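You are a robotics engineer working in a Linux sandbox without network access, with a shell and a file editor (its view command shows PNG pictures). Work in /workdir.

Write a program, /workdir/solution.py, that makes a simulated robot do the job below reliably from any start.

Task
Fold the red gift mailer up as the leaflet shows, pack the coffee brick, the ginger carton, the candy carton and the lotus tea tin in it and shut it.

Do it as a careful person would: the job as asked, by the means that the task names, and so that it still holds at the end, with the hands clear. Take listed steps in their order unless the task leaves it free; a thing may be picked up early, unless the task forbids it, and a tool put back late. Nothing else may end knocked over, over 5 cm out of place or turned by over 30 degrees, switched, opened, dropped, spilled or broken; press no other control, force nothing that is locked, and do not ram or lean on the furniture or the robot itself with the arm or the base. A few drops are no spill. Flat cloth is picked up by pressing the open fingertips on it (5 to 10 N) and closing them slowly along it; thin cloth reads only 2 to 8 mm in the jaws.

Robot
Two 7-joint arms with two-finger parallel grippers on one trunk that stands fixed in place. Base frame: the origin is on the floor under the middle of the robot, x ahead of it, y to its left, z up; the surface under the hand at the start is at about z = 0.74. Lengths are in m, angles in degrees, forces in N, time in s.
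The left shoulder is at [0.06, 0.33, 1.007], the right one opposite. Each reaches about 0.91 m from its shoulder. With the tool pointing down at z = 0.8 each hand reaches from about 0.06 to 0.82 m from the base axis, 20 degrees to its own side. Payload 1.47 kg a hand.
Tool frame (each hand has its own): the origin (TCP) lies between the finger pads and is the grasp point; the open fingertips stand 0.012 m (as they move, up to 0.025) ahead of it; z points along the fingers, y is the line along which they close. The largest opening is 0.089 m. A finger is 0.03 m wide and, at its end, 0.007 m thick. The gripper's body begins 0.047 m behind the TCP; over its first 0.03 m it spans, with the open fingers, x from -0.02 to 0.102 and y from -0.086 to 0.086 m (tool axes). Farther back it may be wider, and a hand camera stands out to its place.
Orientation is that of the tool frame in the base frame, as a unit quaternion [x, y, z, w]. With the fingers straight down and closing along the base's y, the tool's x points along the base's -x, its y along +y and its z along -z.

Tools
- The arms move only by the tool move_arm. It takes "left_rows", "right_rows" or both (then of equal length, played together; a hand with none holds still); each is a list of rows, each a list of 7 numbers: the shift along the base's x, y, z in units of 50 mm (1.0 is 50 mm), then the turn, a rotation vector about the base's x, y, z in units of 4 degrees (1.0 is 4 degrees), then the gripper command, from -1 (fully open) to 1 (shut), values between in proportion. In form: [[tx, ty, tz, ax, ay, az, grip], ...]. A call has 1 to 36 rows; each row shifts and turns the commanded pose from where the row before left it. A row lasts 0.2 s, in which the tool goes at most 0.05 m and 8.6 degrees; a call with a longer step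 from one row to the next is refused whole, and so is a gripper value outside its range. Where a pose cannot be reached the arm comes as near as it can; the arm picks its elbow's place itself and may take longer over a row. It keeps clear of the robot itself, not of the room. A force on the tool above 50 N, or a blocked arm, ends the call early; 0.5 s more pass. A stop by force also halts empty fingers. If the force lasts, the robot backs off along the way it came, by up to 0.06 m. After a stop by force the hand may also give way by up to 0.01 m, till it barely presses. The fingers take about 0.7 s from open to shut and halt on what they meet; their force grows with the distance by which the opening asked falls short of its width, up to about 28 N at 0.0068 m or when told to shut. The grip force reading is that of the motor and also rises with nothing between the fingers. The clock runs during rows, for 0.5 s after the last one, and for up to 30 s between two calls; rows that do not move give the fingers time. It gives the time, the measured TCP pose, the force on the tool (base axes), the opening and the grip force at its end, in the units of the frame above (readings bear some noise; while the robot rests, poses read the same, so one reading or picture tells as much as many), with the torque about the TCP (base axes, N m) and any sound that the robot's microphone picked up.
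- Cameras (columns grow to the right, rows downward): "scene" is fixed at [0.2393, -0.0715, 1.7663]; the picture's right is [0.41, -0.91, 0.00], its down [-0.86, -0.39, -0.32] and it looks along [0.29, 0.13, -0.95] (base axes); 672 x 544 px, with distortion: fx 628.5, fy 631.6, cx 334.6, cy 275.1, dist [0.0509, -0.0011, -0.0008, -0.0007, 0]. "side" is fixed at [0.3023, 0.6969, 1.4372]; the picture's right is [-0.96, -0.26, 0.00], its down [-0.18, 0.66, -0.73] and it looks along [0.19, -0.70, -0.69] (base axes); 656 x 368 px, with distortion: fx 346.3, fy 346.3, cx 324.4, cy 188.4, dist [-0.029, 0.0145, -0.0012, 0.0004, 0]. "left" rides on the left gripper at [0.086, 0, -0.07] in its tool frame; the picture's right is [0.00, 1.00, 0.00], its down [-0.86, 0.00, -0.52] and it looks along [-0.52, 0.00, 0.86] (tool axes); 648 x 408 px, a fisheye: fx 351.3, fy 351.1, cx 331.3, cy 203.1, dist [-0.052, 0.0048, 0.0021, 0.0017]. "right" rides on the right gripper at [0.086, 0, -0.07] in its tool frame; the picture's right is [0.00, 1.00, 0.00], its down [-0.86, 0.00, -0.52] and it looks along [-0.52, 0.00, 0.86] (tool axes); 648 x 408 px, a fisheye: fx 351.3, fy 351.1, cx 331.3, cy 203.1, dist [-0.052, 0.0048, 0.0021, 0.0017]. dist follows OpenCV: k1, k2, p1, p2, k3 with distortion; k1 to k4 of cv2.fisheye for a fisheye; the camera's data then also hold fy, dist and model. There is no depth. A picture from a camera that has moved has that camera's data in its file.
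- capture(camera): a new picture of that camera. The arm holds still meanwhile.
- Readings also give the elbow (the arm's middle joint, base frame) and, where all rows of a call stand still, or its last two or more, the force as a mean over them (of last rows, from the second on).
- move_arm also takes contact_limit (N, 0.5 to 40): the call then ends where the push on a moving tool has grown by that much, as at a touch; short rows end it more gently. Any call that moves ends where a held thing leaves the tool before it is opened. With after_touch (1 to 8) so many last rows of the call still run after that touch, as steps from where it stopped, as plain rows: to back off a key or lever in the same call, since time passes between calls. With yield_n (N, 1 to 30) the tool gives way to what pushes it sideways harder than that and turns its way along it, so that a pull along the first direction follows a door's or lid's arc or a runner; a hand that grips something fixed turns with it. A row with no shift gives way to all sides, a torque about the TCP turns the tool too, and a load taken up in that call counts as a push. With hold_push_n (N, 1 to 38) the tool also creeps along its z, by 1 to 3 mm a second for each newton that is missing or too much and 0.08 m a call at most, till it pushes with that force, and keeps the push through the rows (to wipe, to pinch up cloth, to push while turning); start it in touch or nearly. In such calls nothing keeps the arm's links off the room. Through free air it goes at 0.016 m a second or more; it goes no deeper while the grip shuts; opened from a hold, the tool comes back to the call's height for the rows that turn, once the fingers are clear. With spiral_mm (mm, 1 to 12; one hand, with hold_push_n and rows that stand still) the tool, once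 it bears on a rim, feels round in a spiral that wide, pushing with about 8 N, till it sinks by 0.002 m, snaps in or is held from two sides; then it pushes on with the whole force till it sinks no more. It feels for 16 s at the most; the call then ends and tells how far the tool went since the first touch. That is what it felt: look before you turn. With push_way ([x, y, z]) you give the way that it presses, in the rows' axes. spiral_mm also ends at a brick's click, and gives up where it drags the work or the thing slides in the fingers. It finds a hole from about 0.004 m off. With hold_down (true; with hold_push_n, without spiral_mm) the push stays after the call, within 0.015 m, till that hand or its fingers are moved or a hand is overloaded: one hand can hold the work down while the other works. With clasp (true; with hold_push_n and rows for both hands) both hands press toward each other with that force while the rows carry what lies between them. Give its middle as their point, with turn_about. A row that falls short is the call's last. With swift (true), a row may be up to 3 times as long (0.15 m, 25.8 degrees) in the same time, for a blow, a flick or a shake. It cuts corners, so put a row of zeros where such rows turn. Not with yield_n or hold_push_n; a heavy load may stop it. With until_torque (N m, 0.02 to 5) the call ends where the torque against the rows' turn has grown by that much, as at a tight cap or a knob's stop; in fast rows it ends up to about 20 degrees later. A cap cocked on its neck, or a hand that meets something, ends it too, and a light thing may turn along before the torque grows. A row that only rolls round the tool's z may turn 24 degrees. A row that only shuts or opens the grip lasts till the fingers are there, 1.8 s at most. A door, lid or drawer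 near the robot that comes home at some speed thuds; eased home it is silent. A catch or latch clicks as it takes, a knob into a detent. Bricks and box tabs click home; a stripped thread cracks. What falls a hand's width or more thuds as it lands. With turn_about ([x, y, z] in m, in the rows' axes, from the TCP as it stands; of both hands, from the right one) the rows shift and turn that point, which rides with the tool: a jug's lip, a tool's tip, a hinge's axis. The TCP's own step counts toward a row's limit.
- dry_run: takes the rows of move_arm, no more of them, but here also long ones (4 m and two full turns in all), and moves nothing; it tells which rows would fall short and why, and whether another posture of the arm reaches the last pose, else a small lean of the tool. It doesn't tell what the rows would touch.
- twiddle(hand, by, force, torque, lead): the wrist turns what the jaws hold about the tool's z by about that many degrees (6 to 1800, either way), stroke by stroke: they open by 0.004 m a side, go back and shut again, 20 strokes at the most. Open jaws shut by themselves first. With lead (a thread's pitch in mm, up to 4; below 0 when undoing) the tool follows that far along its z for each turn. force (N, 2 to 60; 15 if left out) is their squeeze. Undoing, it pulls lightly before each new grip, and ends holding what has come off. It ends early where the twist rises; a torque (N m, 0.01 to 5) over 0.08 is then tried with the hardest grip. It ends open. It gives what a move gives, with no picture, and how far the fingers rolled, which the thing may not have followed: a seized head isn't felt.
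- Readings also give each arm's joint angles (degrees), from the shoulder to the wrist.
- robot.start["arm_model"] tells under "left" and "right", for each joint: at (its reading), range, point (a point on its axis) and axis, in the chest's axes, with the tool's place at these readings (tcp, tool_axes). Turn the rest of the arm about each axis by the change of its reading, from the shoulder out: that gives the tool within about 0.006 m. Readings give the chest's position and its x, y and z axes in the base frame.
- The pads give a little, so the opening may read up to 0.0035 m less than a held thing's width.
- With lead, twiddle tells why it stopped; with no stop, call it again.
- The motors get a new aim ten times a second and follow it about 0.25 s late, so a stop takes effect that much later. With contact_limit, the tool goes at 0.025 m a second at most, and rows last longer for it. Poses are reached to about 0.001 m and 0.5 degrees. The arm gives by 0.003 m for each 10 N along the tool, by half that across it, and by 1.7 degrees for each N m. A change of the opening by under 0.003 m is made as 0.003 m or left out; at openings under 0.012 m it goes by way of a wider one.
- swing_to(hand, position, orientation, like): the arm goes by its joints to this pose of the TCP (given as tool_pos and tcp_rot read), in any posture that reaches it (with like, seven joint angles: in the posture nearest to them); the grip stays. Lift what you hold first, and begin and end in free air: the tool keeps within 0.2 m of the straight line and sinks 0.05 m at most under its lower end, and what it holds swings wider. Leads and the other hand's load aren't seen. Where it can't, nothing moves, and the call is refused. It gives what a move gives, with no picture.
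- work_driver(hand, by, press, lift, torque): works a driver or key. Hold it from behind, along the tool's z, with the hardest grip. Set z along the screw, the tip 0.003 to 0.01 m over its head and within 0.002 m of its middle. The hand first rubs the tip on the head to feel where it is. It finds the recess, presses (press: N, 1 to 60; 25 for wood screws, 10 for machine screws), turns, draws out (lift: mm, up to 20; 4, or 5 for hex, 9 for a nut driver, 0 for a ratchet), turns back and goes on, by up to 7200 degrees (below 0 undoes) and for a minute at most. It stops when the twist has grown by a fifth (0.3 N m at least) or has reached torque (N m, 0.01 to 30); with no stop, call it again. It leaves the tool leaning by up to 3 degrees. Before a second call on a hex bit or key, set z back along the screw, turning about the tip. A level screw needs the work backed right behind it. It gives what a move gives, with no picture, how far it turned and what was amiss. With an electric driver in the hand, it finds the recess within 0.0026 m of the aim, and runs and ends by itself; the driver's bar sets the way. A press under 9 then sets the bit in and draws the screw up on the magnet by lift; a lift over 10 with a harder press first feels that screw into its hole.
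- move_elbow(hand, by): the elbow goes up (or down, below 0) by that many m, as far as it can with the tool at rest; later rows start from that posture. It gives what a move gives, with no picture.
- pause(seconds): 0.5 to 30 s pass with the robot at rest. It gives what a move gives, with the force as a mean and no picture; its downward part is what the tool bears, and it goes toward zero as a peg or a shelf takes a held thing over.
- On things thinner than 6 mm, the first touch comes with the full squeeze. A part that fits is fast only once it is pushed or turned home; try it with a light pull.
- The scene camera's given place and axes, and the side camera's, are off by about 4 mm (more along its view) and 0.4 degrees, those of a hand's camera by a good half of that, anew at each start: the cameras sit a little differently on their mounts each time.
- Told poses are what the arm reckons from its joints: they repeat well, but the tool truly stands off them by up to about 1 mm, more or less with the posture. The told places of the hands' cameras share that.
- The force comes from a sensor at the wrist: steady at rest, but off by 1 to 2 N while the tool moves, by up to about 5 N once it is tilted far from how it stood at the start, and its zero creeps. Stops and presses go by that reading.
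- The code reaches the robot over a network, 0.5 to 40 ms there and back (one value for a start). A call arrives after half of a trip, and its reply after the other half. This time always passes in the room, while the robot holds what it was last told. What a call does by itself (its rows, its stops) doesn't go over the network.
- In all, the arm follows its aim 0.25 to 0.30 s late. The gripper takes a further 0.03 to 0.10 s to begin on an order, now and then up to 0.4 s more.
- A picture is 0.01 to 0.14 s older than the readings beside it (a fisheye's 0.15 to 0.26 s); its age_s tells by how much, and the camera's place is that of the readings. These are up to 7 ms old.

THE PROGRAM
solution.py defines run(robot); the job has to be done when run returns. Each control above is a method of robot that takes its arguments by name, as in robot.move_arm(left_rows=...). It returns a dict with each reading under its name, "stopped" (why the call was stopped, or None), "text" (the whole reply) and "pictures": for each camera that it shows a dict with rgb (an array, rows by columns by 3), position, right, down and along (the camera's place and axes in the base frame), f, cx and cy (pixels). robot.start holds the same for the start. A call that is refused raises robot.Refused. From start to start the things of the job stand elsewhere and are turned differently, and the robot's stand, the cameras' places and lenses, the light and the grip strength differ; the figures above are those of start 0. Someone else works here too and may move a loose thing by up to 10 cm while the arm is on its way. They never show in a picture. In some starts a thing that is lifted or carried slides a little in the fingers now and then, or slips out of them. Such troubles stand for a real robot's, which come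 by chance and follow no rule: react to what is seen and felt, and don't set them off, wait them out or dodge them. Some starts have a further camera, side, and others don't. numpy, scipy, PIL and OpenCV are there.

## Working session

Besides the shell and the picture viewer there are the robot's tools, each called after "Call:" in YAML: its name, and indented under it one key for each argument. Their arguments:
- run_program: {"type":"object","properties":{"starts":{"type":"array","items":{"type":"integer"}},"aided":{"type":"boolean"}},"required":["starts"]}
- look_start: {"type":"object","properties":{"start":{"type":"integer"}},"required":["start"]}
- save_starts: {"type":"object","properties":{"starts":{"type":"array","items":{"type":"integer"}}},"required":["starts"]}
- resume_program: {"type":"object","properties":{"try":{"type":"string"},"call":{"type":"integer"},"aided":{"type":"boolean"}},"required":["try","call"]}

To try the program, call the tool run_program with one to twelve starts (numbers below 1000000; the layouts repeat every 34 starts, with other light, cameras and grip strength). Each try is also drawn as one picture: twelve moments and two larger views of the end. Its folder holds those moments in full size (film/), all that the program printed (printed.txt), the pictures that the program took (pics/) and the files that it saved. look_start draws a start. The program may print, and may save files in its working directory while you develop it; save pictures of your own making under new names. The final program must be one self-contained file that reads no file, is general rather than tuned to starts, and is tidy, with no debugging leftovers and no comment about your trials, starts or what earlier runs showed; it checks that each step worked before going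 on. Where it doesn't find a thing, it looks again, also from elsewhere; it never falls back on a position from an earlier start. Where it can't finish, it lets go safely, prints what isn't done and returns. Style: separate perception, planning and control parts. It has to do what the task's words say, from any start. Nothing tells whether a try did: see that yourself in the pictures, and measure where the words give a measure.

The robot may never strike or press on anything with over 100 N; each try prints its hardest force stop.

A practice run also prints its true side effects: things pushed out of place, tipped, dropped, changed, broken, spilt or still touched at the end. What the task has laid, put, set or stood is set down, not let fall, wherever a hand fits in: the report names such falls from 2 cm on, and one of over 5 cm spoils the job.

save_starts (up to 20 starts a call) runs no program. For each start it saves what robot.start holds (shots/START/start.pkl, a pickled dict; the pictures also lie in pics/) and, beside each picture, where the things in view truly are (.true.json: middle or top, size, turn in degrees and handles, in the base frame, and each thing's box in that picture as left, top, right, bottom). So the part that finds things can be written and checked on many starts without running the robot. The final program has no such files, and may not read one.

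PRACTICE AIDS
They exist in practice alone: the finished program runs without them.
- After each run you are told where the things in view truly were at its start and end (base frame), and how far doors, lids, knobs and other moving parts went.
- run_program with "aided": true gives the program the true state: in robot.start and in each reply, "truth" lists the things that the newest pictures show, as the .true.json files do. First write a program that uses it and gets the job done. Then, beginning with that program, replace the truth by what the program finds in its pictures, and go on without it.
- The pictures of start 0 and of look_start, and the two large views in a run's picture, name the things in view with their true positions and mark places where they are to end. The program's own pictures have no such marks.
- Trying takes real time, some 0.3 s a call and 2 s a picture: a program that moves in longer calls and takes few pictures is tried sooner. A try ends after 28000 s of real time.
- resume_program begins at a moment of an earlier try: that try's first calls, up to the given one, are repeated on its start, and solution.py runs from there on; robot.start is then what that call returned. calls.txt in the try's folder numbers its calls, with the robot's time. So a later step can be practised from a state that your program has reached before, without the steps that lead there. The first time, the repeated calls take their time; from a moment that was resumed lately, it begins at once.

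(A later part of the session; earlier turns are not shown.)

```bash
cd /workdir; mkdir -p dev view; cat > dev/summ.py <<'E'
import json,glob,os,pickle
for s in range(36):
    T={}
    for f in glob.glob(f'shots/{s}/pics/*.true.json'):
        for t in json.load(open(f))['things']: T[t['name']]=t
    d=pickle.load(open(f'shots/{s}/start.pkl','rb'))
    print('==',s,list(d['pictures']), d['chest position'], d['left_tool_pos'],d['right_tool_pos'], d['pictures']['scene']['position'])
    for n,t in T.items():
        if 'size' in t: print('   ',n,t.get('centre',t.get('top')),t['size'],t['yaw'],t.get('foot_top_z'))
E
python3 dev/summ.py
python3 -c "
from PIL import Image
im=Image.open('shots/0/pics/000_scene.png').crop((310,0,640,240)).resize((1650,1200),Image.LANCZOS); im.save('view/a.png')
"
```

```text
== 0 ['scene', 'right', 'left', 'side'] [0.0, 0.0, 1.0071] [0.4108, 0.2119, 1.0628] [0.4178, -0.1993, 1.0262] [ 0.2393 -0.0715  1.7663]
    red gift mailer [0.429, 0.037, 0.741] [0.206, 0.121, 0.003] -93.0 [0.74, 0.743]
    coffee brick [0.416, 0.361, 0.753] [0.078, 0.048, 0.026] -22.0 [0.74, 0.766]
    red gift mailer inside [0.433, 0.037, 0.743] [0.162, 0.094] -93.0 None
    ginger carton [0.571, 0.282, 0.752] [0.07, 0.044, 0.024] -132.0 [0.74, 0.764]
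    candy carton [0.409, -0.353, 0.751] [0.074, 0.04, 0.022] 60.0 [0.74, 0.762]
    lotus tea tin [0.6, -0.232, 0.753] [0.05, 0.05, 0.026] 126.0 [0.74, 0.766]
== 1 ['scene', 'right', 'left', 'side'] [0.0001, 0.0, 1.0071] [0.4405, 0.1409, 1.0249] [0.4798, -0.335, 0.9726] [ 0.338  -0.0167  1.8109]
    red gift mailer [0.556, -0.065, 0.741] [0.206, 0.121, 0.003] -37.0 [0.74, 0.743]
    coffee brick [0.406, 0.239, 0.753] [0.078, 0.048, 0.026] 61.0 [0.74, 0.766]
    red gift mailer inside [0.559, -0.062, 0.743] [0.162, 0.094] -37.0 None
    ginger carton [0.606, 0.298, 0.752] [0.07, 0.044, 0.024] 139.0 [0.74, 0.764]
    candy carton [0.613, -0.447, 0.751] [0.074, 0.04, 0.022] -74.0 [0.74, 0.762]
    lotus tea tin [0.499, -0.448, 0.753] [0.05, 0.05, 0.026] -28.0 [0.74, 0.766]
== 2 ['scene', 'right', 'left', 'side'] [-0.0001, 0.0001, 1.0071] [0.4441, 0.2751, 1.0066] [0.3861, -0.0683, 1.0688] [ 0.3179 -0.1049  1.8369]
    red gift mailer [0.421, 0.09, 0.741] [0.206, 0.121, 0.003] -66.0 [0.74, 0.743]
    coffee brick [0.532, 0.428, 0.753] [0.078, 0.048, 0.026] 90.0 [0.74, 0.766]
    red gift mailer inside [0.425, 0.092, 0.743] [0.162, 0.094] -66.0 None
    ginger carton [0.442, 0.451, 0.752] [0.07, 0.044, 0.024] 115.0 [0.74, 0.764]
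    candy carton [0.599, -0.217, 0.751] [0.074, 0.04, 0.022] 87.0 [0.74, 0.762]
    lotus tea tin [0.512, -0.283, 0.753] [0.05, 0.05, 0.026] 152.0 [0.74, 0.766]
== 3 ['scene', 'right', 'left', 'side'] [0.0001, 0.0002, 1.0069] [0.4589, 0.0607, 1.0189] [0.475, -0.3472, 0.9876] [ 0.376  -0.0044  1.7837]
    red gift mailer [0.539, -0.19, 0.741] [0.206, 0.121, 0.003] 129.0 [0.74, 0.743]
    coffee brick [0.421, 0.136, 0.753] [0.078, 0.048, 0.026] 49.0 [0.74, 0.766]
    red gift mailer inside [0.536, -0.192, 0.743] [0.162, 0.094] 129.0 None
    ginger carton [0.53, 0.198, 0.752] [0.07, 0.044, 0.024] 96.0 [0.74, 0.764]
    candy carton [0.464, -0.486, 0.751] [0.074, 0.04, 0.022] 3.0 [0.74, 0.762]
    lotus tea tin [0.558, -0.474, 0.753] [0.05, 0.05, 0.026] 152.0 [0.74, 0.766]
== 4 ['scene', 'right', 'left', 'side'] [-0.0, -0.0001, 1.007] [0.4452, 0.1266, 1.0332] [0.5171, -0.3217, 0.9742] [ 0.2235 -0.0688  1.7464]
    red gift mailer [0.454, -0.089, 0.741] [0.206, 0.121, 0.003] -107.0 [0.74, 0.743]
    coffee brick [0.481, 0.263, 0.753] [0.078, 0.048, 0.026] 35.0 [0.74, 0.766]
    red gift mailer inside [0.458, -0.09, 0.743] [0.162, 0.094] -107.0 None
    ginger carton [0.583, 0.235, 0.752] [0.07, 0.044, 0.024] -7.0 [0.74, 0.764]
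    candy carton [0.562, -0.453, 0.751] [0.074, 0.04, 0.022] 136.0 [0.74, 0.762]
    lotus tea tin [0.733, -0.303, 0.753] [0.05, 0.05, 0.026] -163.0 [0.74, 0.766]
== 5 ['scene', 'right', 'left', 'side'] [-0.0002, -0.0, 1.0071] [0.4511, 0.1036, 1.0123] [0.3711, -0.2752, 1.0823] [ 0.4392 -0.2409  1.7923]
    red gift mailer [0.494, -0.094, 0.741] [0.206, 0.121, 0.003] -95.0 [0.74, 0.743]
    coffee brick [0.668, 0.174, 0.753] [0.078, 0.048, 0.026] 39.0 [0.74, 0.766]
    red gift mailer inside [0.498, -0.095, 0.743] [0.162, 0.094] -95.0 None
    ginger carton [0.429, 0.201, 0.752] [0.07, 0.044, 0.024] 90.0 [0.74, 0.764]
    candy carton [0.589, -0.404, 0.751] [0.074, 0.04, 0.022] 71.0 [0.74, 0.762]
    lotus tea tin [0.679, -0.356, 0.753] [0.05, 0.05, 0.026] -95.0 [0.74, 0.766]
== 6 ['scene', 'right', 'left', 'side'] [0.0001, 0.0002, 1.0068] [0.5676, 0.2045, 0.9877] [0.4105, -0.2141, 1.0214] [0.4091 0.2065 1.7935]
    red gift mailer [0.584, 0.02, 0.741] [0.206, 0.121, 0.003] 122.0 [0.74, 0.743]
    coffee brick [0.533, 0.373, 0.753] [0.078, 0.048, 0.026] -77.0 [0.74, 0.766]
    red gift mailer inside [0.58, 0.018, 0.743] [0.162, 0.094] 122.0 None
    ginger carton [0.716, 0.316, 0.752] [0.07, 0.044, 0.024] -34.0 [0.74, 0.764]
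    candy carton [0.568, -0.348, 0.751] [0.074, 0.04, 0.022] -76.0 [0.74, 0.762]
    lotus tea tin [0.661, -0.423, 0.753] [0.05, 0.05, 0.026] 138.0 [0.74, 0.766]
== 7 ['scene', 'right', 'left', 'side'] [-0.0001, 0.0, 1.0068] [0.4386, 0.148, 1.0228] [0.4418, -0.1381, 1.0464] [ 0.5528 -0.2499  1.748 ]
    red gift mailer [0.567, -0.007, 0.741] [0.206, 0.121, 0.003] -70.0 [0.74, 0.743]
    coffee brick [0.785, 0.269, 0.753] [0.078, 0.048, 0.026] 36.0 [0.74, 0.766]
    red gift mailer inside [0.571, -0.006, 0.743] [0.162, 0.094] -70.0 None
    ginger carton [0.66, 0.332, 0.752] [0.07, 0.044, 0.024] -46.0 [0.74, 0.764]
    candy carton [0.513, -0.334, 0.751] [0.074, 0.04, 0.022] -48.0 [0.74, 0.762]
    lotus tea tin [0.808, -0.222, 0.753] [0.05, 0.05, 0.026] 106.0 [0.74, 0.766]
== 8 ['scene', 'right', 'left', 'side'] [0.0, -0.0002, 1.0069] [0.4438, 0.1303, 1.0107] [0.4077, -0.284, 1.04] [ 0.2807 -0.4189  1.8309]
    red gift mailer [0.435, -0.037, 0.741] [0.206, 0.121, 0.003] -74.0 [0.74, 0.743]
    coffee brick [0.538, 0.24, 0.753] [0.078, 0.048, 0.026] 75.0 [0.74, 0.766]
    red gift mailer inside [0.439, -0.036, 0.743] [0.162, 0.094] -74.0 None
    ginger carton [0.363, 0.327, 0.752] [0.07, 0.044, 0.024] 137.0 [0.74, 0.764]
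    candy carton [0.393, -0.432, 0.751] [0.074, 0.04, 0.022] -28.0 [0.74, 0.762]
    lotus tea tin [0.554, -0.465, 0.753] [0.05, 0.05, 0.026] 123.0 [0.74, 0.766]
== 9 ['scene', 'right', 'left', 'side'] [-0.0002, 0.0001, 1.0072] [0.4334, 0.1609, 1.0475] [0.4198, -0.195, 1.0261] [ 0.2464 -0.3468  1.8324]
    red gift mailer [0.517, -0.008, 0.741] [0.206, 0.121, 0.003] -39.0 [0.74, 0.743]
    coffee brick [0.388, 0.251, 0.753] [0.078, 0.048, 0.026] 142.0 [0.74, 0.766]
    red gift mailer inside [0.519, -0.005, 0.743] [0.162, 0.094] -39.0 None
    ginger carton [0.587, 0.307, 0.752] [0.07, 0.044, 0.024] 41.0 [0.74, 0.764]
    candy carton [0.387, -0.316, 0.751] [0.074, 0.04, 0.022] -176.0 [0.74, 0.762]
    lotus tea tin [0.43, -0.499, 0.753] [0.05, 0.05, 0.026] 173.0 [0.74, 0.766]
== 10 ['scene', 'right', 'left', 'side'] [0.0, -0.0001, 1.0068] [0.4285, 0.1736, 1.0244] [0.4392, -0.1462, 1.0054] [ 0.2462 -0.0689  2.1143]
    red gift mailer [0.52, -0.029, 0.741] [0.206, 0.121, 0.003] -30.0 [0.74, 0.743]
    coffee brick [0.481, 0.298, 0.753] [0.078, 0.048, 0.026] -79.0 [0.74, 0.766]
    red gift mailer inside [0.522, -0.026, 0.743] [0.162, 0.094] -30.0 None
    ginger carton [0.66, 0.321, 0.752] [0.07, 0.044, 0.024] 59.0 [0.74, 0.764]
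    candy carton [0.393, -0.296, 0.751] [0.074, 0.04, 0.022] 51.0 [0.74, 0.762]
    lotus tea tin [0.557, -0.276, 0.753] [0.05, 0.05, 0.026] 126.0 [0.74, 0.766]
== 11 ['scene', 'right', 'left', 'side'] [0.0, 0.0, 1.0071] [0.4559, 0.08, 0.9984] [0.4705, -0.3951, 1.0209] [ 0.2258 -0.1084  1.7472]
    red gift mailer [0.447, -0.144, 0.741] [0.206, 0.121, 0.003] 33.0 [0.74, 0.743]
    coffee brick [0.42, 0.233, 0.753] [0.078, 0.048, 0.026] -145.0 [0.74, 0.766]
    red gift mailer inside [0.445, -0.14, 0.743] [0.162, 0.094] 33.0 None
    ginger carton [0.741, 0.198, 0.752] [0.07, 0.044, 0.024] -171.0 [0.74, 0.764]
    candy carton [0.598, -0.376, 0.751] [0.074, 0.04, 0.022] 107.0 [0.74, 0.762]
    lotus tea tin [0.448, -0.45, 0.753] [0.05, 0.05, 0.026] 167.0 [0.74, 0.766]
== 12 ['scene', 'right', 'left', 'side'] [-0.0, 0.0001, 1.007] [0.4573, 0.0725, 1.0088] [0.4438, -0.2598, 1.0286] [ 0.1657 -0.2816  1.7747]
    red gift mailer [0.46, -0.071, 0.741] [0.206, 0.121, 0.003] -56.0 [0.74, 0.743]
    coffee brick [0.492, 0.305, 0.753] [0.078, 0.048, 0.026] -157.0 [0.74, 0.766]
    red gift mailer inside [0.463, -0.069, 0.743] [0.162, 0.094] -56.0 None
    ginger carton [0.364, 0.209, 0.752] [0.07, 0.044, 0.024] -158.0 [0.74, 0.764]
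    candy carton [0.297, -0.385, 0.751] [0.074, 0.04, 0.022] -113.0 [0.74, 0.762]
    lotus tea tin [0.499, -0.377, 0.753] [0.05, 0.05, 0.026] 34.0 [0.74, 0.766]
== 13 ['scene', 'right', 'left', 'side'] [0.0001, -0.0001, 1.007] [0.4625, 0.2764, 1.0569] [0.4351, -0.1572, 1.0143] [0.5259 0.2831 1.782 ]
    red gift mailer [0.579, 0.069, 0.741] [0.206, 0.121, 0.003] -78.0 [0.74, 0.743]
    coffee brick [0.506, 0.425, 0.753] [0.078, 0.048, 0.026] -146.0 [0.74, 0.766]
    red gift mailer inside [0.583, 0.07, 0.743] [0.162, 0.094] -78.0 None
    ginger carton [0.634, 0.311, 0.752] [0.07, 0.044, 0.024] 118.0 [0.74, 0.764]
    candy carton [0.679, -0.194, 0.751] [0.074, 0.04, 0.022] -67.0 [0.74, 0.762]
    lotus tea tin [0.556, -0.263, 0.753] [0.05, 0.05, 0.026] -24.0 [0.74, 0.766]
== 14 ['scene', 'right', 'left', 'side'] [-0.0001, 0.0, 1.0072] [0.4543, 0.0879, 1.0103] [0.5026, -0.4311, 1.0201] [ 0.2653 -0.3347  1.7666]
    red gift mailer [0.586, -0.164, 0.741] [0.206, 0.121, 0.003] 12.0 [0.74, 0.743]
    coffee brick [0.655, 0.185, 0.753] [0.078, 0.048, 0.026] -91.0 [0.74, 0.766]
    red gift mailer inside [0.586, -0.161, 0.743] [0.162, 0.094] 12.0 None
    ginger carton [0.421, 0.185, 0.752] [0.07, 0.044, 0.024] -165.0 [0.74, 0.764]
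    candy carton [0.411, -0.457, 0.751] [0.074, 0.04, 0.022] -121.0 [0.74, 0.762]
    lotus tea tin [0.388, -0.312, 0.753] [0.05, 0.05, 0.026] 17.0 [0.74, 0.766]
== 15 ['scene', 'right', 'left', 'side'] [-0.0002, 0.0, 1.0071] [0.4309, 0.1675, 1.0343] [0.4358, -0.157, 1.0002] [0.7237 0.0161 1.8729]
    red gift mailer [0.598, 0.066, 0.741] [0.206, 0.121, 0.003] 34.0 [0.74, 0.743]
    coffee brick [0.364, 0.371, 0.753] [0.078, 0.048, 0.026] 51.0 [0.74, 0.766]
    red gift mailer inside [0.596, 0.07, 0.743] [0.162, 0.094] 34.0 None
    ginger carton [0.727, 0.305, 0.752] [0.07, 0.044, 0.024] -166.0 [0.74, 0.764]
    candy carton [0.521, -0.43, 0.751] [0.074, 0.04, 0.022] 95.0 [0.74, 0.762]
    lotus tea tin [0.495, -0.255, 0.753] [0.05, 0.05, 0.026] -162.0 [0.74, 0.766]
== 16 ['scene', 'right', 'left', 'side'] [0.0001, 0.0, 1.007] [0.3912, 0.247, 1.0826] [0.383, -0.0836, 1.0608] [ 0.3043 -0.0096  1.8195]
    red gift mailer [0.518, 0.045, 0.741] [0.206, 0.121, 0.003] 1.0 [0.74, 0.743]
    coffee brick [0.369, 0.478, 0.753] [0.078, 0.048, 0.026] -95.0 [0.74, 0.766]
    red gift mailer inside [0.518, 0.049, 0.743] [0.162, 0.094] 1.0 None
    ginger carton [0.731, 0.316, 0.752] [0.07, 0.044, 0.024] -78.0 [0.74, 0.764]
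    candy carton [0.612, -0.134, 0.751] [0.074, 0.04, 0.022] -17.0 [0.74, 0.762]
    lotus tea tin [0.55, -0.296, 0.753] [0.05, 0.05, 0.026] -163.0 [0.74, 0.766]
== 17 ['scene', 'right', 'left', 'side'] [0.0001, -0.0, 1.007] [0.4337, 0.1607, 1.039] [0.4104, -0.2129, 1.058] [ 0.4118 -0.162   1.7951]
    red gift mailer [0.642, -0.044, 0.741] [0.206, 0.121, 0.003] 89.0 [0.74, 0.743]
    coffee brick [0.385, 0.282, 0.753] [0.078, 0.048, 0.026] -152.0 [0.74, 0.766]
    red gift mailer inside [0.638, -0.043, 0.743] [0.162, 0.094] 89.0 None
    ginger carton [0.601, 0.307, 0.752] [0.07, 0.044, 0.024] -127.0 [0.74, 0.764]
    candy carton [0.384, -0.369, 0.751] [0.074, 0.04, 0.022] -85.0 [0.74, 0.762]
    lotus tea tin [0.582, -0.35, 0.753] [0.05, 0.05, 0.026] 77.0 [0.74, 0.766]
== 18 ['scene', 'right', 'left', 'side'] [0.0001, 0.0, 1.007] [0.4944, 0.2026, 0.9879] [0.4373, -0.1528, 1.0542] [ 0.667  -0.1047  1.8258]
    red gift mailer [0.518, 0.004, 0.741] [0.206, 0.121, 0.003] -96.0 [0.74, 0.743]
    coffee brick [0.502, 0.304, 0.753] [0.078, 0.048, 0.026] 57.0 [0.74, 0.766]
    red gift mailer inside [0.522, 0.004, 0.743] [0.162, 0.094] -96.0 None
    ginger carton [0.661, 0.244, 0.752] [0.07, 0.044, 0.024] 19.0 [0.74, 0.764]
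    candy carton [0.721, -0.416, 0.751] [0.074, 0.04, 0.022] 135.0 [0.74, 0.762]
    lotus tea tin [0.627, -0.209, 0.753] [0.05, 0.05, 0.026] 125.0 [0.74, 0.766]
== 19 ['scene', 'right', 'left', 'side'] [0.0002, 0.0001, 1.0069] [0.485, 0.2822, 0.9953] [0.4292, -0.1735, 1.0193] [4.5310e-01 1.6000e-03 1.8206e+00]
    red gift mailer [0.584, -0.024, 0.741] [0.206, 0.121, 0.003] -15.0 [0.74, 0.743]
    coffee brick [0.493, 0.29, 0.753] [0.078, 0.048, 0.026] 20.0 [0.74, 0.766]
    red gift mailer inside [0.585, -0.02, 0.743] [0.162, 0.094] -15.0 None
    ginger carton [0.65, 0.381, 0.752] [0.07, 0.044, 0.024] -145.0 [0.74, 0.764]
    candy carton [0.517, -0.304, 0.751] [0.074, 0.04, 0.022] -63.0 [0.74, 0.762]
    lotus tea tin [0.453, -0.179, 0.753] [0.05, 0.05, 0.026] 7.0 [0.74, 0.766]
== 20 ['scene', 'right', 'left', 'side'] [0.0, -0.0001, 1.0071] [0.5366, 0.3173, 1.0056] [0.4185, -0.1976, 1.0139] [0.4921 0.0295 1.807 ]
    red gift mailer [0.536, 0.018, 0.741] [0.206, 0.121, 0.003] -114.0 [0.74, 0.743]
    coffee brick [0.492, 0.373, 0.753] [0.078, 0.048, 0.026] -122.0 [0.74, 0.766]
    red gift mailer inside [0.54, 0.016, 0.743] [0.162, 0.094] -114.0 None
    ginger carton [0.718, 0.335, 0.752] [0.07, 0.044, 0.024] 178.0 [0.74, 0.764]
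    candy carton [0.541, -0.317, 0.751] [0.074, 0.04, 0.022] -49.0 [0.74, 0.762]
    lotus tea tin [0.709, -0.232, 0.753] [0.05, 0.05, 0.026] 146.0 [0.74, 0.766]
== 21 ['scene', 'right', 'left', 'side'] [-0.0, 0.0001, 1.007] [0.4026, 0.5378, 1.0702] [0.3824, -0.2598, 1.0772] [0.3758 0.3218 1.8468]
    red gift mailer [0.407, -0.114, 0.741] [0.206, 0.121, 0.003] -84.0 [0.74, 0.743]
    coffee brick [0.576, 0.189, 0.753] [0.078, 0.048, 0.026] -169.0 [0.74, 0.766]
    red gift mailer inside [0.411, -0.114, 0.743] [0.162, 0.094] -84.0 None
    ginger carton [0.682, 0.158, 0.752] [0.07, 0.044, 0.024] -165.0 [0.74, 0.764]
    candy carton [0.494, -0.417, 0.751] [0.074, 0.04, 0.022] 68.0 [0.74, 0.762]
    lotus tea tin [0.721, -0.353, 0.753] [0.05, 0.05, 0.026] -41.0 [0.74, 0.766]
== 22 ['scene', 'right', 'left', 'side'] [-0.0001, -0.0001, 1.0071] [0.485, 0.0979, 1.0554] [0.4299, -0.3911, 0.9977] [ 0.3633 -0.1842  1.7634]
    red gift mailer [0.555, -0.17, 0.741] [0.206, 0.121, 0.003] -42.0 [0.74, 0.743]
    coffee brick [0.406, 0.084, 0.753] [0.078, 0.048, 0.026] -19.0 [0.74, 0.766]
    red gift mailer inside [0.558, -0.167, 0.743] [0.162, 0.094] -42.0 None
    ginger carton [0.696, 0.277, 0.752] [0.07, 0.044, 0.024] 114.0 [0.74, 0.764]
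    candy carton [0.442, -0.392, 0.751] [0.074, 0.04, 0.022] -70.0 [0.74, 0.762]
    lotus tea tin [0.565, -0.443, 0.753] [0.05, 0.05, 0.026] -139.0 [0.74, 0.766]
== 23 ['scene', 'right', 'left', 'side'] [0.0, 0.0, 1.0068] [0.4595, 0.0591, 1.0006] [0.4303, -0.3593, 1.0183] [ 0.2781 -0.0998  1.848 ]
    red gift mailer [0.466, -0.122, 0.741] [0.206, 0.121, 0.003] -82.0 [0.74, 0.743]
    coffee brick [0.505, 0.212, 0.753] [0.078, 0.048, 0.026] 101.0 [0.74, 0.766]
    red gift mailer inside [0.47, -0.121, 0.743] [0.162, 0.094] -82.0 None
    ginger carton [0.431, 0.325, 0.752] [0.07, 0.044, 0.024] 177.0 [0.74, 0.764]
    candy carton [0.388, -0.421, 0.751] [0.074, 0.04, 0.022] 174.0 [0.74, 0.762]
    lotus tea tin [0.63, -0.454, 0.753] [0.05, 0.05, 0.026] -176.0 [0.74, 0.766]
== 24 ['scene', 'right', 'left', 'side'] [-0.0, -0.0001, 1.0069] [0.4415, 0.1381, 0.9935] [0.4387, -0.1476, 1.0521] [ 0.3501 -0.2212  1.8366]
    red gift mailer [0.451, 0.021, 0.741] [0.206, 0.121, 0.003] -75.0 [0.74, 0.743]
    coffee brick [0.38, 0.369, 0.753] [0.078, 0.048, 0.026] 24.0 [0.74, 0.766]
    red gift mailer inside [0.455, 0.022, 0.743] [0.162, 0.094] -75.0 None
    ginger carton [0.574, 0.324, 0.752] [0.07, 0.044, 0.024] -27.0 [0.74, 0.764]
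    candy carton [0.45, -0.324, 0.751] [0.074, 0.04, 0.022] -6.0 [0.74, 0.762]
    lotus tea tin [0.648, -0.433, 0.753] [0.05, 0.05, 0.026] -133.0 [0.74, 0.766]
== 25 ['scene', 'right', 'left', 'side'] [0.0001, 0.0, 1.0072] [0.4561, 0.2889, 1.015] [0.429, -0.1735, 1.0722] [0.0283 0.2136 2.1479]
    red gift mailer [0.501, 0.06, 0.741] [0.206, 0.121, 0.003] -158.0 [0.74, 0.743]
    coffee brick [0.339, 0.284, 0.753] [0.078, 0.048, 0.026] 180.0 [0.74, 0.766]
    red gift mailer inside [0.503, 0.056, 0.743] [0.162, 0.094] -158.0 None
    ginger carton [0.399, 0.426, 0.752] [0.07, 0.044, 0.024] -108.0 [0.74, 0.764]
    candy carton [0.329, -0.306, 0.751] [0.074, 0.04, 0.022] 53.0 [0.74, 0.762]
    lotus tea tin [0.642, -0.284, 0.753] [0.05, 0.05, 0.026] 95.0 [0.74, 0.766]
== 26 ['scene', 'right', 'left', 'side'] [-0.0001, 0.0001, 1.0069] [0.4679, 0.2168, 1.0053] [0.4254, -0.1821, 1.0795] [0.5858 0.0704 1.8929]
    red gift mailer [0.474, -0.003, 0.741] [0.206, 0.121, 0.003] -99.0 [0.74, 0.743]
    coffee brick [0.633, 0.233, 0.753] [0.078, 0.048, 0.026] 140.0 [0.74, 0.766]
    red gift mailer inside [0.478, -0.004, 0.743] [0.162, 0.094] -99.0 None
    ginger carton [0.449, 0.36, 0.752] [0.07, 0.044, 0.024] -1.0 [0.74, 0.764]
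    candy carton [0.482, -0.33, 0.751] [0.074, 0.04, 0.022] 157.0 [0.74, 0.762]
    lotus tea tin [0.461, -0.424, 0.753] [0.05, 0.05, 0.026] 109.0 [0.74, 0.766]
== 27 ['scene', 'right', 'left', 'side'] [0.0, 0.0, 1.0069] [0.4526, 0.0969, 1.0543] [0.444, -0.3312, 1.0358] [ 0.502  -0.1871  1.8386]
    red gift mailer [0.532, -0.109, 0.741] [0.206, 0.121, 0.003] -69.0 [0.74, 0.743]
    coffee brick [0.603, 0.157, 0.753] [0.078, 0.048, 0.026] -71.0 [0.74, 0.766]
    red gift mailer inside [0.536, -0.107, 0.743] [0.162, 0.094] -69.0 None
    ginger carton [0.557, 0.268, 0.752] [0.07, 0.044, 0.024] 12.0 [0.74, 0.764]
    candy carton [0.729, -0.528, 0.751] [0.074, 0.04, 0.022] 137.0 [0.74, 0.762]
    lotus tea tin [0.559, -0.421, 0.753] [0.05, 0.05, 0.026] 124.0 [0.74, 0.766]
== 28 ['scene', 'right', 'left', 'side'] [-0.0001, -0.0001, 1.007] [0.4102, 0.2147, 1.0752] [0.4539, -0.091, 0.9895] [ 0.2916 -0.3253  2.1078]
    red gift mailer [0.552, 0.091, 0.741] [0.206, 0.121, 0.003] -86.0 [0.74, 0.743]
    coffee brick [0.503, 0.396, 0.753] [0.078, 0.048, 0.026] 123.0 [0.74, 0.766]
    red gift mailer inside [0.556, 0.091, 0.743] [0.162, 0.094] -86.0 None
    ginger carton [0.7, 0.356, 0.752] [0.07, 0.044, 0.024] 31.0 [0.74, 0.764]
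    candy carton [0.494, -0.384, 0.751] [0.074, 0.04, 0.022] 148.0 [0.74, 0.762]
    lotus tea tin [0.726, -0.164, 0.753] [0.05, 0.05, 0.026] -67.0 [0.74, 0.766]
== 29 ['scene', 'right', 'left', 'side'] [-0.0003, 0.0001, 1.007] [0.4877, 0.2717, 1.0256] [0.431, -0.1681, 1.021] [ 0.3255 -0.0586  1.8273]
    red gift mailer [0.443, 0.064, 0.741] [0.206, 0.121, 0.003] -89.0 [0.74, 0.743]
    coffee brick [0.425, 0.443, 0.753] [0.078, 0.048, 0.026] -164.0 [0.74, 0.766]
    red gift mailer inside [0.447, 0.064, 0.743] [0.162, 0.094] -89.0 None
    ginger carton [0.574, 0.295, 0.752] [0.07, 0.044, 0.024] -59.0 [0.74, 0.764]
    candy carton [0.548, -0.379, 0.751] [0.074, 0.04, 0.022] -20.0 [0.74, 0.762]
    lotus tea tin [0.685, -0.245, 0.753] [0.05, 0.05, 0.026] -127.0 [0.74, 0.766]
== 30 ['scene', 'right', 'left', 'side'] [0.0001, -0.0001, 1.0072] [0.4144, 0.2056, 1.0815] [0.4443, -0.1291, 0.9808] [ 0.6111 -0.0904  1.8099]
    red gift mailer [0.453, 0.03, 0.741] [0.206, 0.121, 0.003] -85.0 [0.74, 0.743]
    coffee brick [0.485, 0.332, 0.753] [0.078, 0.048, 0.026] 109.0 [0.74, 0.766]
    red gift mailer inside [0.457, 0.03, 0.743] [0.162, 0.094] -85.0 None
    ginger carton [0.606, 0.28, 0.752] [0.07, 0.044, 0.024] -112.0 [0.74, 0.764]
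    candy carton [0.518, -0.255, 0.751] [0.074, 0.04, 0.022] 124.0 [0.74, 0.762]
    lotus tea tin [0.696, -0.305, 0.753] [0.05, 0.05, 0.026] 53.0 [0.74, 0.766]
== 31 ['scene', 'right', 'left', 'side'] [0.0, 0.0001, 1.0069] [0.4421, 0.3011, 1.0092] [0.4348, -0.1597, 1.0303] [0.2524 0.0511 1.8187]
    red gift mailer [0.525, 0.094, 0.741] [0.206, 0.121, 0.003] -87.0 [0.74, 0.743]
    coffee brick [0.708, 0.323, 0.753] [0.078, 0.048, 0.026] 153.0 [0.74, 0.766]
    red gift mailer inside [0.529, 0.094, 0.743] [0.162, 0.094] -87.0 None
    ginger carton [0.732, 0.448, 0.752] [0.07, 0.044, 0.024] 174.0 [0.74, 0.764]
    candy carton [0.417, -0.236, 0.751] [0.074, 0.04, 0.022] -43.0 [0.74, 0.762]
    lotus tea tin [0.708, -0.386, 0.753] [0.05, 0.05, 0.026] -97.0 [0.74, 0.766]
== 32 ['scene', 'right', 'left', 'side'] [0.0, -0.0001, 1.007] [0.6223, 0.2269, 0.9768] [0.3823, -0.261, 1.0825] [ 0.1305 -0.1071  2.1121]
    red gift mailer [0.539, -0.064, 0.741] [0.206, 0.121, 0.003] -101.0 [0.74, 0.743]
    coffee brick [0.378, 0.238, 0.753] [0.078, 0.048, 0.026] -88.0 [0.74, 0.766]
    red gift mailer inside [0.543, -0.065, 0.743] [0.162, 0.094] -101.0 None
    ginger carton [0.496, 0.24, 0.752] [0.07, 0.044, 0.024] -21.0 [0.74, 0.764]
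    candy carton [0.415, -0.36, 0.751] [0.074, 0.04, 0.022] 119.0 [0.74, 0.762]
    lotus tea tin [0.661, -0.337, 0.753] [0.05, 0.05, 0.026] 60.0 [0.74, 0.766]
== 33 ['scene', 'right', 'left', 'side'] [-0.0001, -0.0001, 1.0072] [0.434, 0.1605, 1.0027] [0.4508, -0.2219, 1.0781] [ 0.7218 -0.0628  1.8972]
    red gift mailer [0.534, 0.026, 0.741] [0.206, 0.121, 0.003] 160.0 [0.74, 0.743]
    coffee brick [0.464, 0.255, 0.753] [0.078, 0.048, 0.026] -177.0 [0.74, 0.766]
    red gift mailer inside [0.532, 0.022, 0.743] [0.162, 0.094] 160.0 None
    ginger carton [0.567, 0.392, 0.752] [0.07, 0.044, 0.024] 93.0 [0.74, 0.764]
    candy carton [0.563, -0.299, 0.751] [0.074, 0.04, 0.022] -89.0 [0.74, 0.762]
    lotus tea tin [0.52, -0.408, 0.753] [0.05, 0.05, 0.026] -31.0 [0.74, 0.766]
== 34 ['scene', 'right', 'left', 'side'] [0.0, -0.0001, 1.0069] [0.4267, 0.1791, 1.016] [0.4266, -0.1796, 1.0132] [ 0.3108 -0.2332  1.7549]
    red gift mailer [0.429, 0.037, 0.741] [0.206, 0.121, 0.003] -93.0 [0.74, 0.743]
    coffee brick [0.416, 0.361, 0.753] [0.078, 0.048, 0.026] -22.0 [0.74, 0.766]
    red gift mailer inside [0.433, 0.037, 0.743] [0.162, 0.094] -93.0 None
    ginger carton [0.571, 0.282, 0.752] [0.07, 0.044, 0.024] -132.0 [0.74, 0.764]
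    candy carton [0.409, -0.353, 0.751] [0.074, 0.04, 0.022] 60.0 [0.74, 0.762]
    lotus tea tin [0.6, -0.232, 0.753] [0.05, 0.05, 0.026] 126.0 [0.74, 0.766]
== 35 ['scene', 'right', 'left', 'side'] [-0.0001, 0.0001, 1.0072] [0.437, 0.1524, 1.0151] [0.3745, -0.2724, 1.0824] [ 0.3247 -0.1766  1.8018]
    red gift mailer [0.556, -0.065, 0.741] [0.206, 0.121, 0.003] -37.0 [0.74, 0.743]
    coffee brick [0.406, 0.239, 0.753] [0.078, 0.048, 0.026] 61.0 [0.74, 0.766]
    red gift mailer inside [0.559, -0.062, 0.743] [0.162, 0.094] -37.0 None
    ginger carton [0.606, 0.298, 0.752] [0.07, 0.044, 0.024] 139.0 [0.74, 0.764]
    candy carton [0.613, -0.447, 0.751] [0.074, 0.04, 0.022] -74.0 [0.74, 0.762]
    lotus tea tin [0.499, -0.448, 0.753] [0.05, 0.05, 0.026] -28.0 [0.74, 0.766]
```

View /workdir/view/a.png

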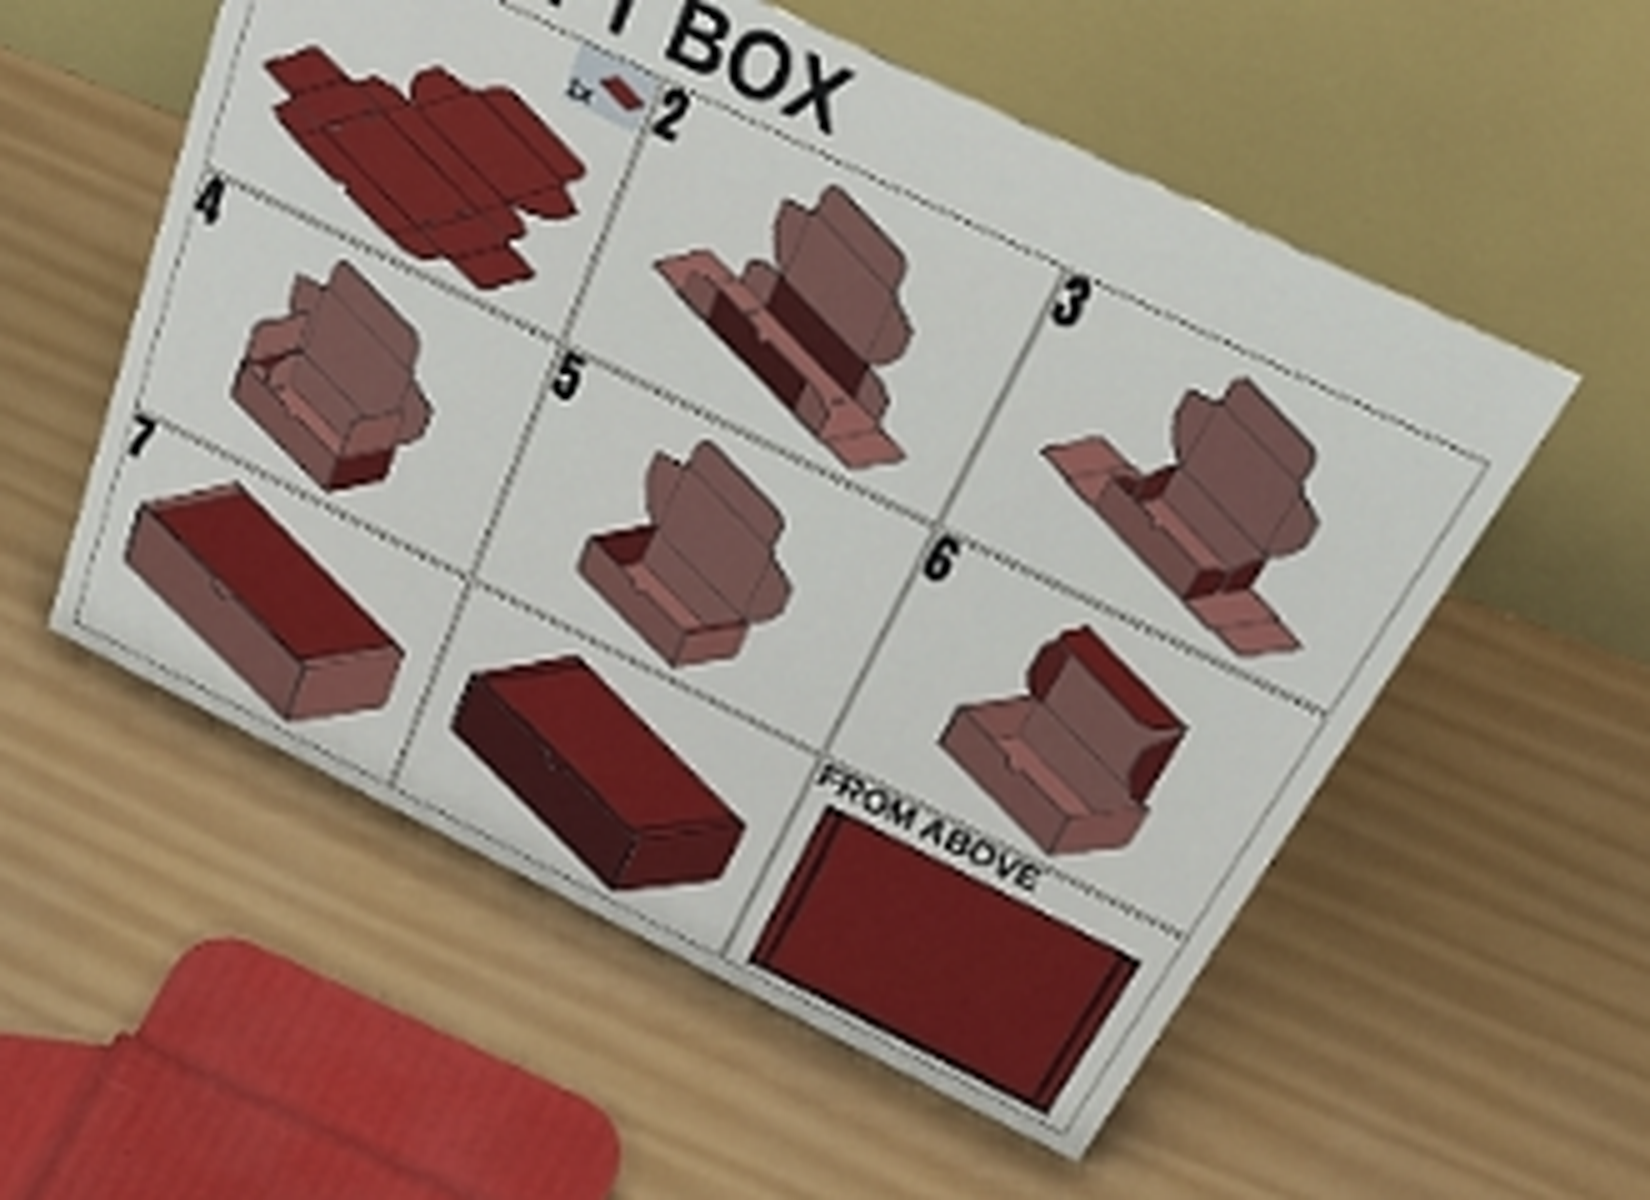

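```bash
cd /workdir; cat > dev/geo.py <<'E'
import numpy as np, cv2, pickle, json, glob
def project(pic, P):
    P=np.asarray(P,float).reshape(-1,3)-np.asarray(pic['position'])
    R=np.array([pic['right'],pic['down'],pic['along']],float)
    c=P@R.T
    d=np.asarray(pic['dist'],float)
    if pic['model']=='fisheye':
        r=np.hypot(c[:,0],c[:,1]); th=np.arctan2(r,c[:,2])
        td=th*(1+d[0]*th**2+d[1]*th**4+d[2]*th**6+d[3]*th**8)
        s=td/np.maximum(r,1e-12); x=c[:,0]*s;y=c[:,1]*s
    else:
        a=c[:,0]/c[:,2];b=c[:,1]/c[:,2];r2=a*a+b*b
        k=1+d[0]*r2+d[1]*r2*r2+d[4]*r2**3
        x=a*k+2*d[2]*a*b+d[3]*(r2+2*a*a); y=b*k+d[2]*(r2+2*b*b)+2*d[3]*a*b
    return np.stack([pic['f']*x+pic['cx'],pic['fy']*y+pic['cy']],1)
def ortho(pic,x0,x1,y0,y1,z,res):
    xs=np.arange(x1,x0,-res); ys=np.arange(y1,y0,-res)
    X,Y=np.meshgrid(xs,ys,indexing='ij')
    uv=project(pic,np.stack([X,Y,np.full_like(X,z)],-1)).reshape(X.shape+(2,)).astype(np.float32)
    return cv2.remap(pic['rgb'],uv[...,0],uv[...,1],cv2.INTER_CUBIC)
def load(s): return pickle.load(open(f'/workdir/shots/{s}/start.pkl','rb'))
def truth(s):
    T={}
    for f in glob.glob(f'/workdir/shots/{s}/pics/*.true.json'):
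        for t in json.load(open(f))['things']: T[t['name']]=t
    return T
def loadpic(path):
    from PIL import Image
    p=json.load(open(path[:-4]+'.json')); p['rgb']=np.array(Image.open(path).convert('RGB')); return p
E
cat > dev/m1.py <<'E'
import sys; sys.path.insert(0,'dev')
from geo import *
from PIL import Image
ims=[]
for s in range(34):
    d=load(s); o=ortho(d['pictures']['scene'],0.1,1.1,-0.7,0.7,0.742,0.0045).copy()
    cv2.putText(o,str(s),(3,20),0,0.7,(255,255,0),2); ims.append(o)
ims+= [ims[0]*0]*2
Image.fromarray(np.vstack([np.hstack(ims[i*6:i*6+6]) for i in range(6)])).save('view/a.png')
E
python3 dev/m1.py
```

```text
(no output)
```

View /workdir/view/a.png

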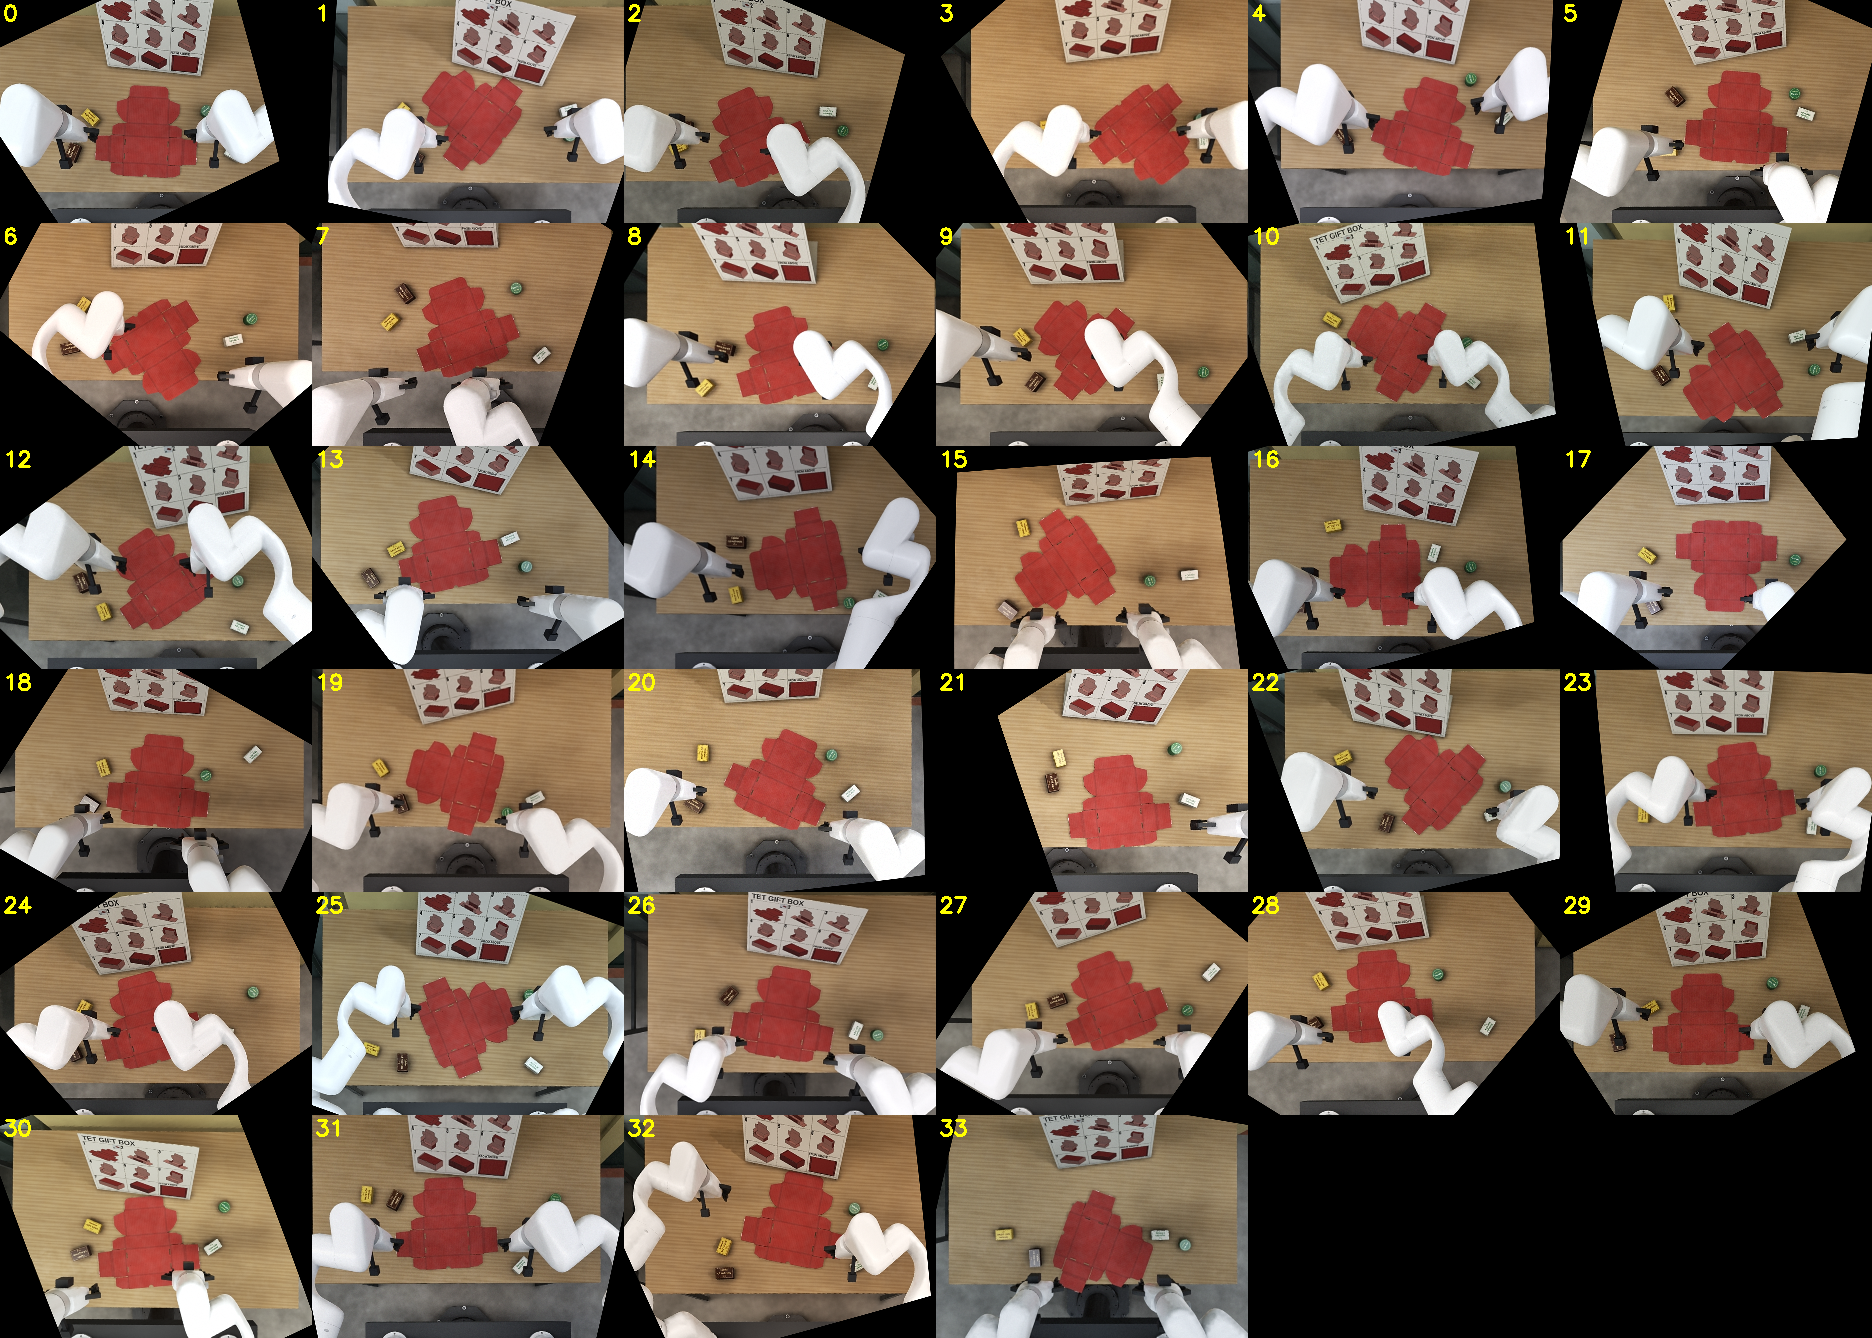

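```bash
cd /workdir; cat > dev/m2.py <<'E'
import sys; sys.path.insert(0,'dev')
from geo import *
from PIL import Image
def rect(pic,c,yaw,res=0.0003,z=0.743):
    xs=np.arange(-0.26,0.26,res); ys=np.arange(0.33,-0.15,-res)
    X,Y=np.meshgrid(xs,ys)
    a=np.radians(yaw)
    P=np.stack([c[0]+X*np.cos(a)-Y*np.sin(a),c[1]+X*np.sin(a)+Y*np.cos(a),np.full_like(X,z)],-1)
    uv=project(pic,P).reshape(X.shape+(2,)).astype(np.float32)
    return cv2.remap(pic['rgb'],uv[...,0],uv[...,1],cv2.INTER_CUBIC)
acc=[];ref=None
for s in [5,7,13,15,18,19,20,21,22,23,25,26,27,29,31,32,33]:
    d=load(s);T=truth(s);m=T['red gift mailer']
    o=rect(d['pictures']['scene'],m['centre'],m['yaw']).astype(np.float32)
    g=np.clip((o[...,0]-o[...,1])/(o[...,0]+5),0.3,0.65).astype(np.float32)
    g=cv2.GaussianBlur(g,(0,0),4)
    if ref is None: ref=g
    W=np.eye(2,3,dtype=np.float32)
    _,W=cv2.findTransformECC(ref,g,W,cv2.MOTION_AFFINE,(3,50,1e-5),None,1)
    acc.append((cv2.warpAffine(o,W,o.shape[1::-1],flags=cv2.INTER_LINEAR|cv2.WARP_INVERSE_MAP),W))
Wm=np.mean([w for _,w in acc],0)
o=np.median([a for a,_ in acc],0).astype(np.float32)
o=cv2.warpAffine(o,Wm,o.shape[1::-1])
np.save('dev/blank.npy',o)
o=np.clip(o*1.3,0,255).astype(np.uint8)
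for x in range(-24,25,2):
    u=int((x/100+0.26)/0.0003); cv2.line(o,(u,0),(u,15),(0,0,255),1); cv2.putText(o,str(x*10),(u-15,30),0,0.5,(0,0,255),1)
for y in range(-14,33,2):
    v=int((0.33-y/100)/0.0003); cv2.line(o,(0,v),(15,v),(0,0,255),1); cv2.putText(o,str(y*10),(18,v+5),0,0.5,(0,0,255),1)
Image.fromarray(o).save('view/a.png')
E
python3 dev/m2.py; python3 - <<'E'
import sys; sys.path.insert(0,'/workdir/dev')
from geo import *
import collections
N=collections.defaultdict(list)
for s in range(34):
    T=truth(s); m=T['red gift mailer']; a=np.radians(m['yaw']); R=np.array([[np.cos(a),np.sin(a),0],[-np.sin(a),np.cos(a),0],[0,0,1]])
    for n,t in T.items():
        if 'pivot' in t:
            N[n].append(np.r_[R@(np.array(t['centre'])-m['centre']),R@(np.array(t['pivot'])-m['centre']),R@np.array(t['axis']),t['now'],t['shut_open'], R@(np.array(t.get('handles',[m['centre']])[0])-m['centre'])])
np.set_printoptions(precision=4,suppress=True,linewidth=200)
for n,v in N.items(): print(n,len(v),np.mean(v,0))
E
```

```text
red gift mailer right inner wall 22 [ 0.1982  0.0003  0.      0.1692  0.0001  0.      0.0004 -1.0002  0.      0.     90.      0.      0.2194  0.0003  0.    ]
red gift mailer right wall top 26 [ 0.1659  0.0002  0.      0.1624  0.0001  0.      0.0008 -1.0001  0.      0.     90.      0.      0.      0.      0.    ]
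red gift mailer right outer wall 26 [ 0.133   0.0001  0.      0.1033 -0.      0.      0.0006 -1.0008  0.      0.     90.      0.      0.      0.      0.    ]
red gift mailer right front ear 27 [ 0.1268 -0.0885  0.      0.1    -0.0906  0.      0.0002 -1.0003  0.      0.     90.      0.      0.1485 -0.0846  0.    ]
red gift mailer right back ear 12 [ 0.1268  0.089   0.      0.0999  0.0909  0.      0.0007 -1.0007  0.      0.     90.      0.      0.1485  0.0849  0.    ]
red gift mailer left wall top 29 [-0.1658 -0.0003  0.     -0.1623 -0.0002  0.     -0.0009  1.0007  0.      0.     90.      0.      0.      0.      0.    ]
red gift mailer left inner wall 25 [-0.1981 -0.0003  0.     -0.169  -0.0003  0.     -0.0011  1.0007  0.      0.     90.      0.     -0.2193 -0.0003  0.    ]
red gift mailer left outer wall 28 [-0.133  -0.0001  0.     -0.1033 -0.      0.     -0.0008  1.0006  0.      0.     90.      0.      0.      0.      0.    ]
red gift mailer left front ear 28 [-0.1267 -0.0887  0.     -0.0997 -0.0909  0.     -0.0014  1.0008  0.      0.     90.      0.     -0.1482 -0.085   0.    ]
red gift mailer left back ear 26 [-0.1267  0.0888  0.     -0.0998  0.0907  0.      0.0002  1.0006  0.      0.     90.      0.     -0.1483  0.0848  0.    ]
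red gift mailer front wall 22 [ 0.0002 -0.0897  0.      0.0002 -0.0605  0.     -1.0014 -0.0019  0.      0.     90.      0.      0.      0.      0.    ]
red gift mailer left lid wing 18 [-0.1136  0.1796  0.     -0.0917  0.1768  0.      0.0008  1.0005  0.      0.     90.      0.     -0.1338  0.1927  0.    ]
red gift mailer back wall 19 [-0.0001  0.0901  0.      0.0001  0.0605  0.      1.0006 -0.0001  0.      0.     90.      0.      0.      0.      0.    ]
red gift mailer lid 13 [ 0.0003  0.1785  0.      0.0002  0.1196  0.      1.0004 -0.003   0.      0.     90.      0.      0.      0.      0.    ]
red gift mailer tuck flap 10 [ 0.0002  0.2634  0.      0.0002  0.2372  0.      1.0011 -0.0018  0.      0.     90.      0.      0.0001  0.2815  0.    ]
red gift mailer right lid wing 9 [ 0.1137  0.1797  0.0001  0.0918  0.1769  0.0001 -0.0006 -1.0007  0.      0.     90.      0.      0.1339  0.1929  0.0001]
```

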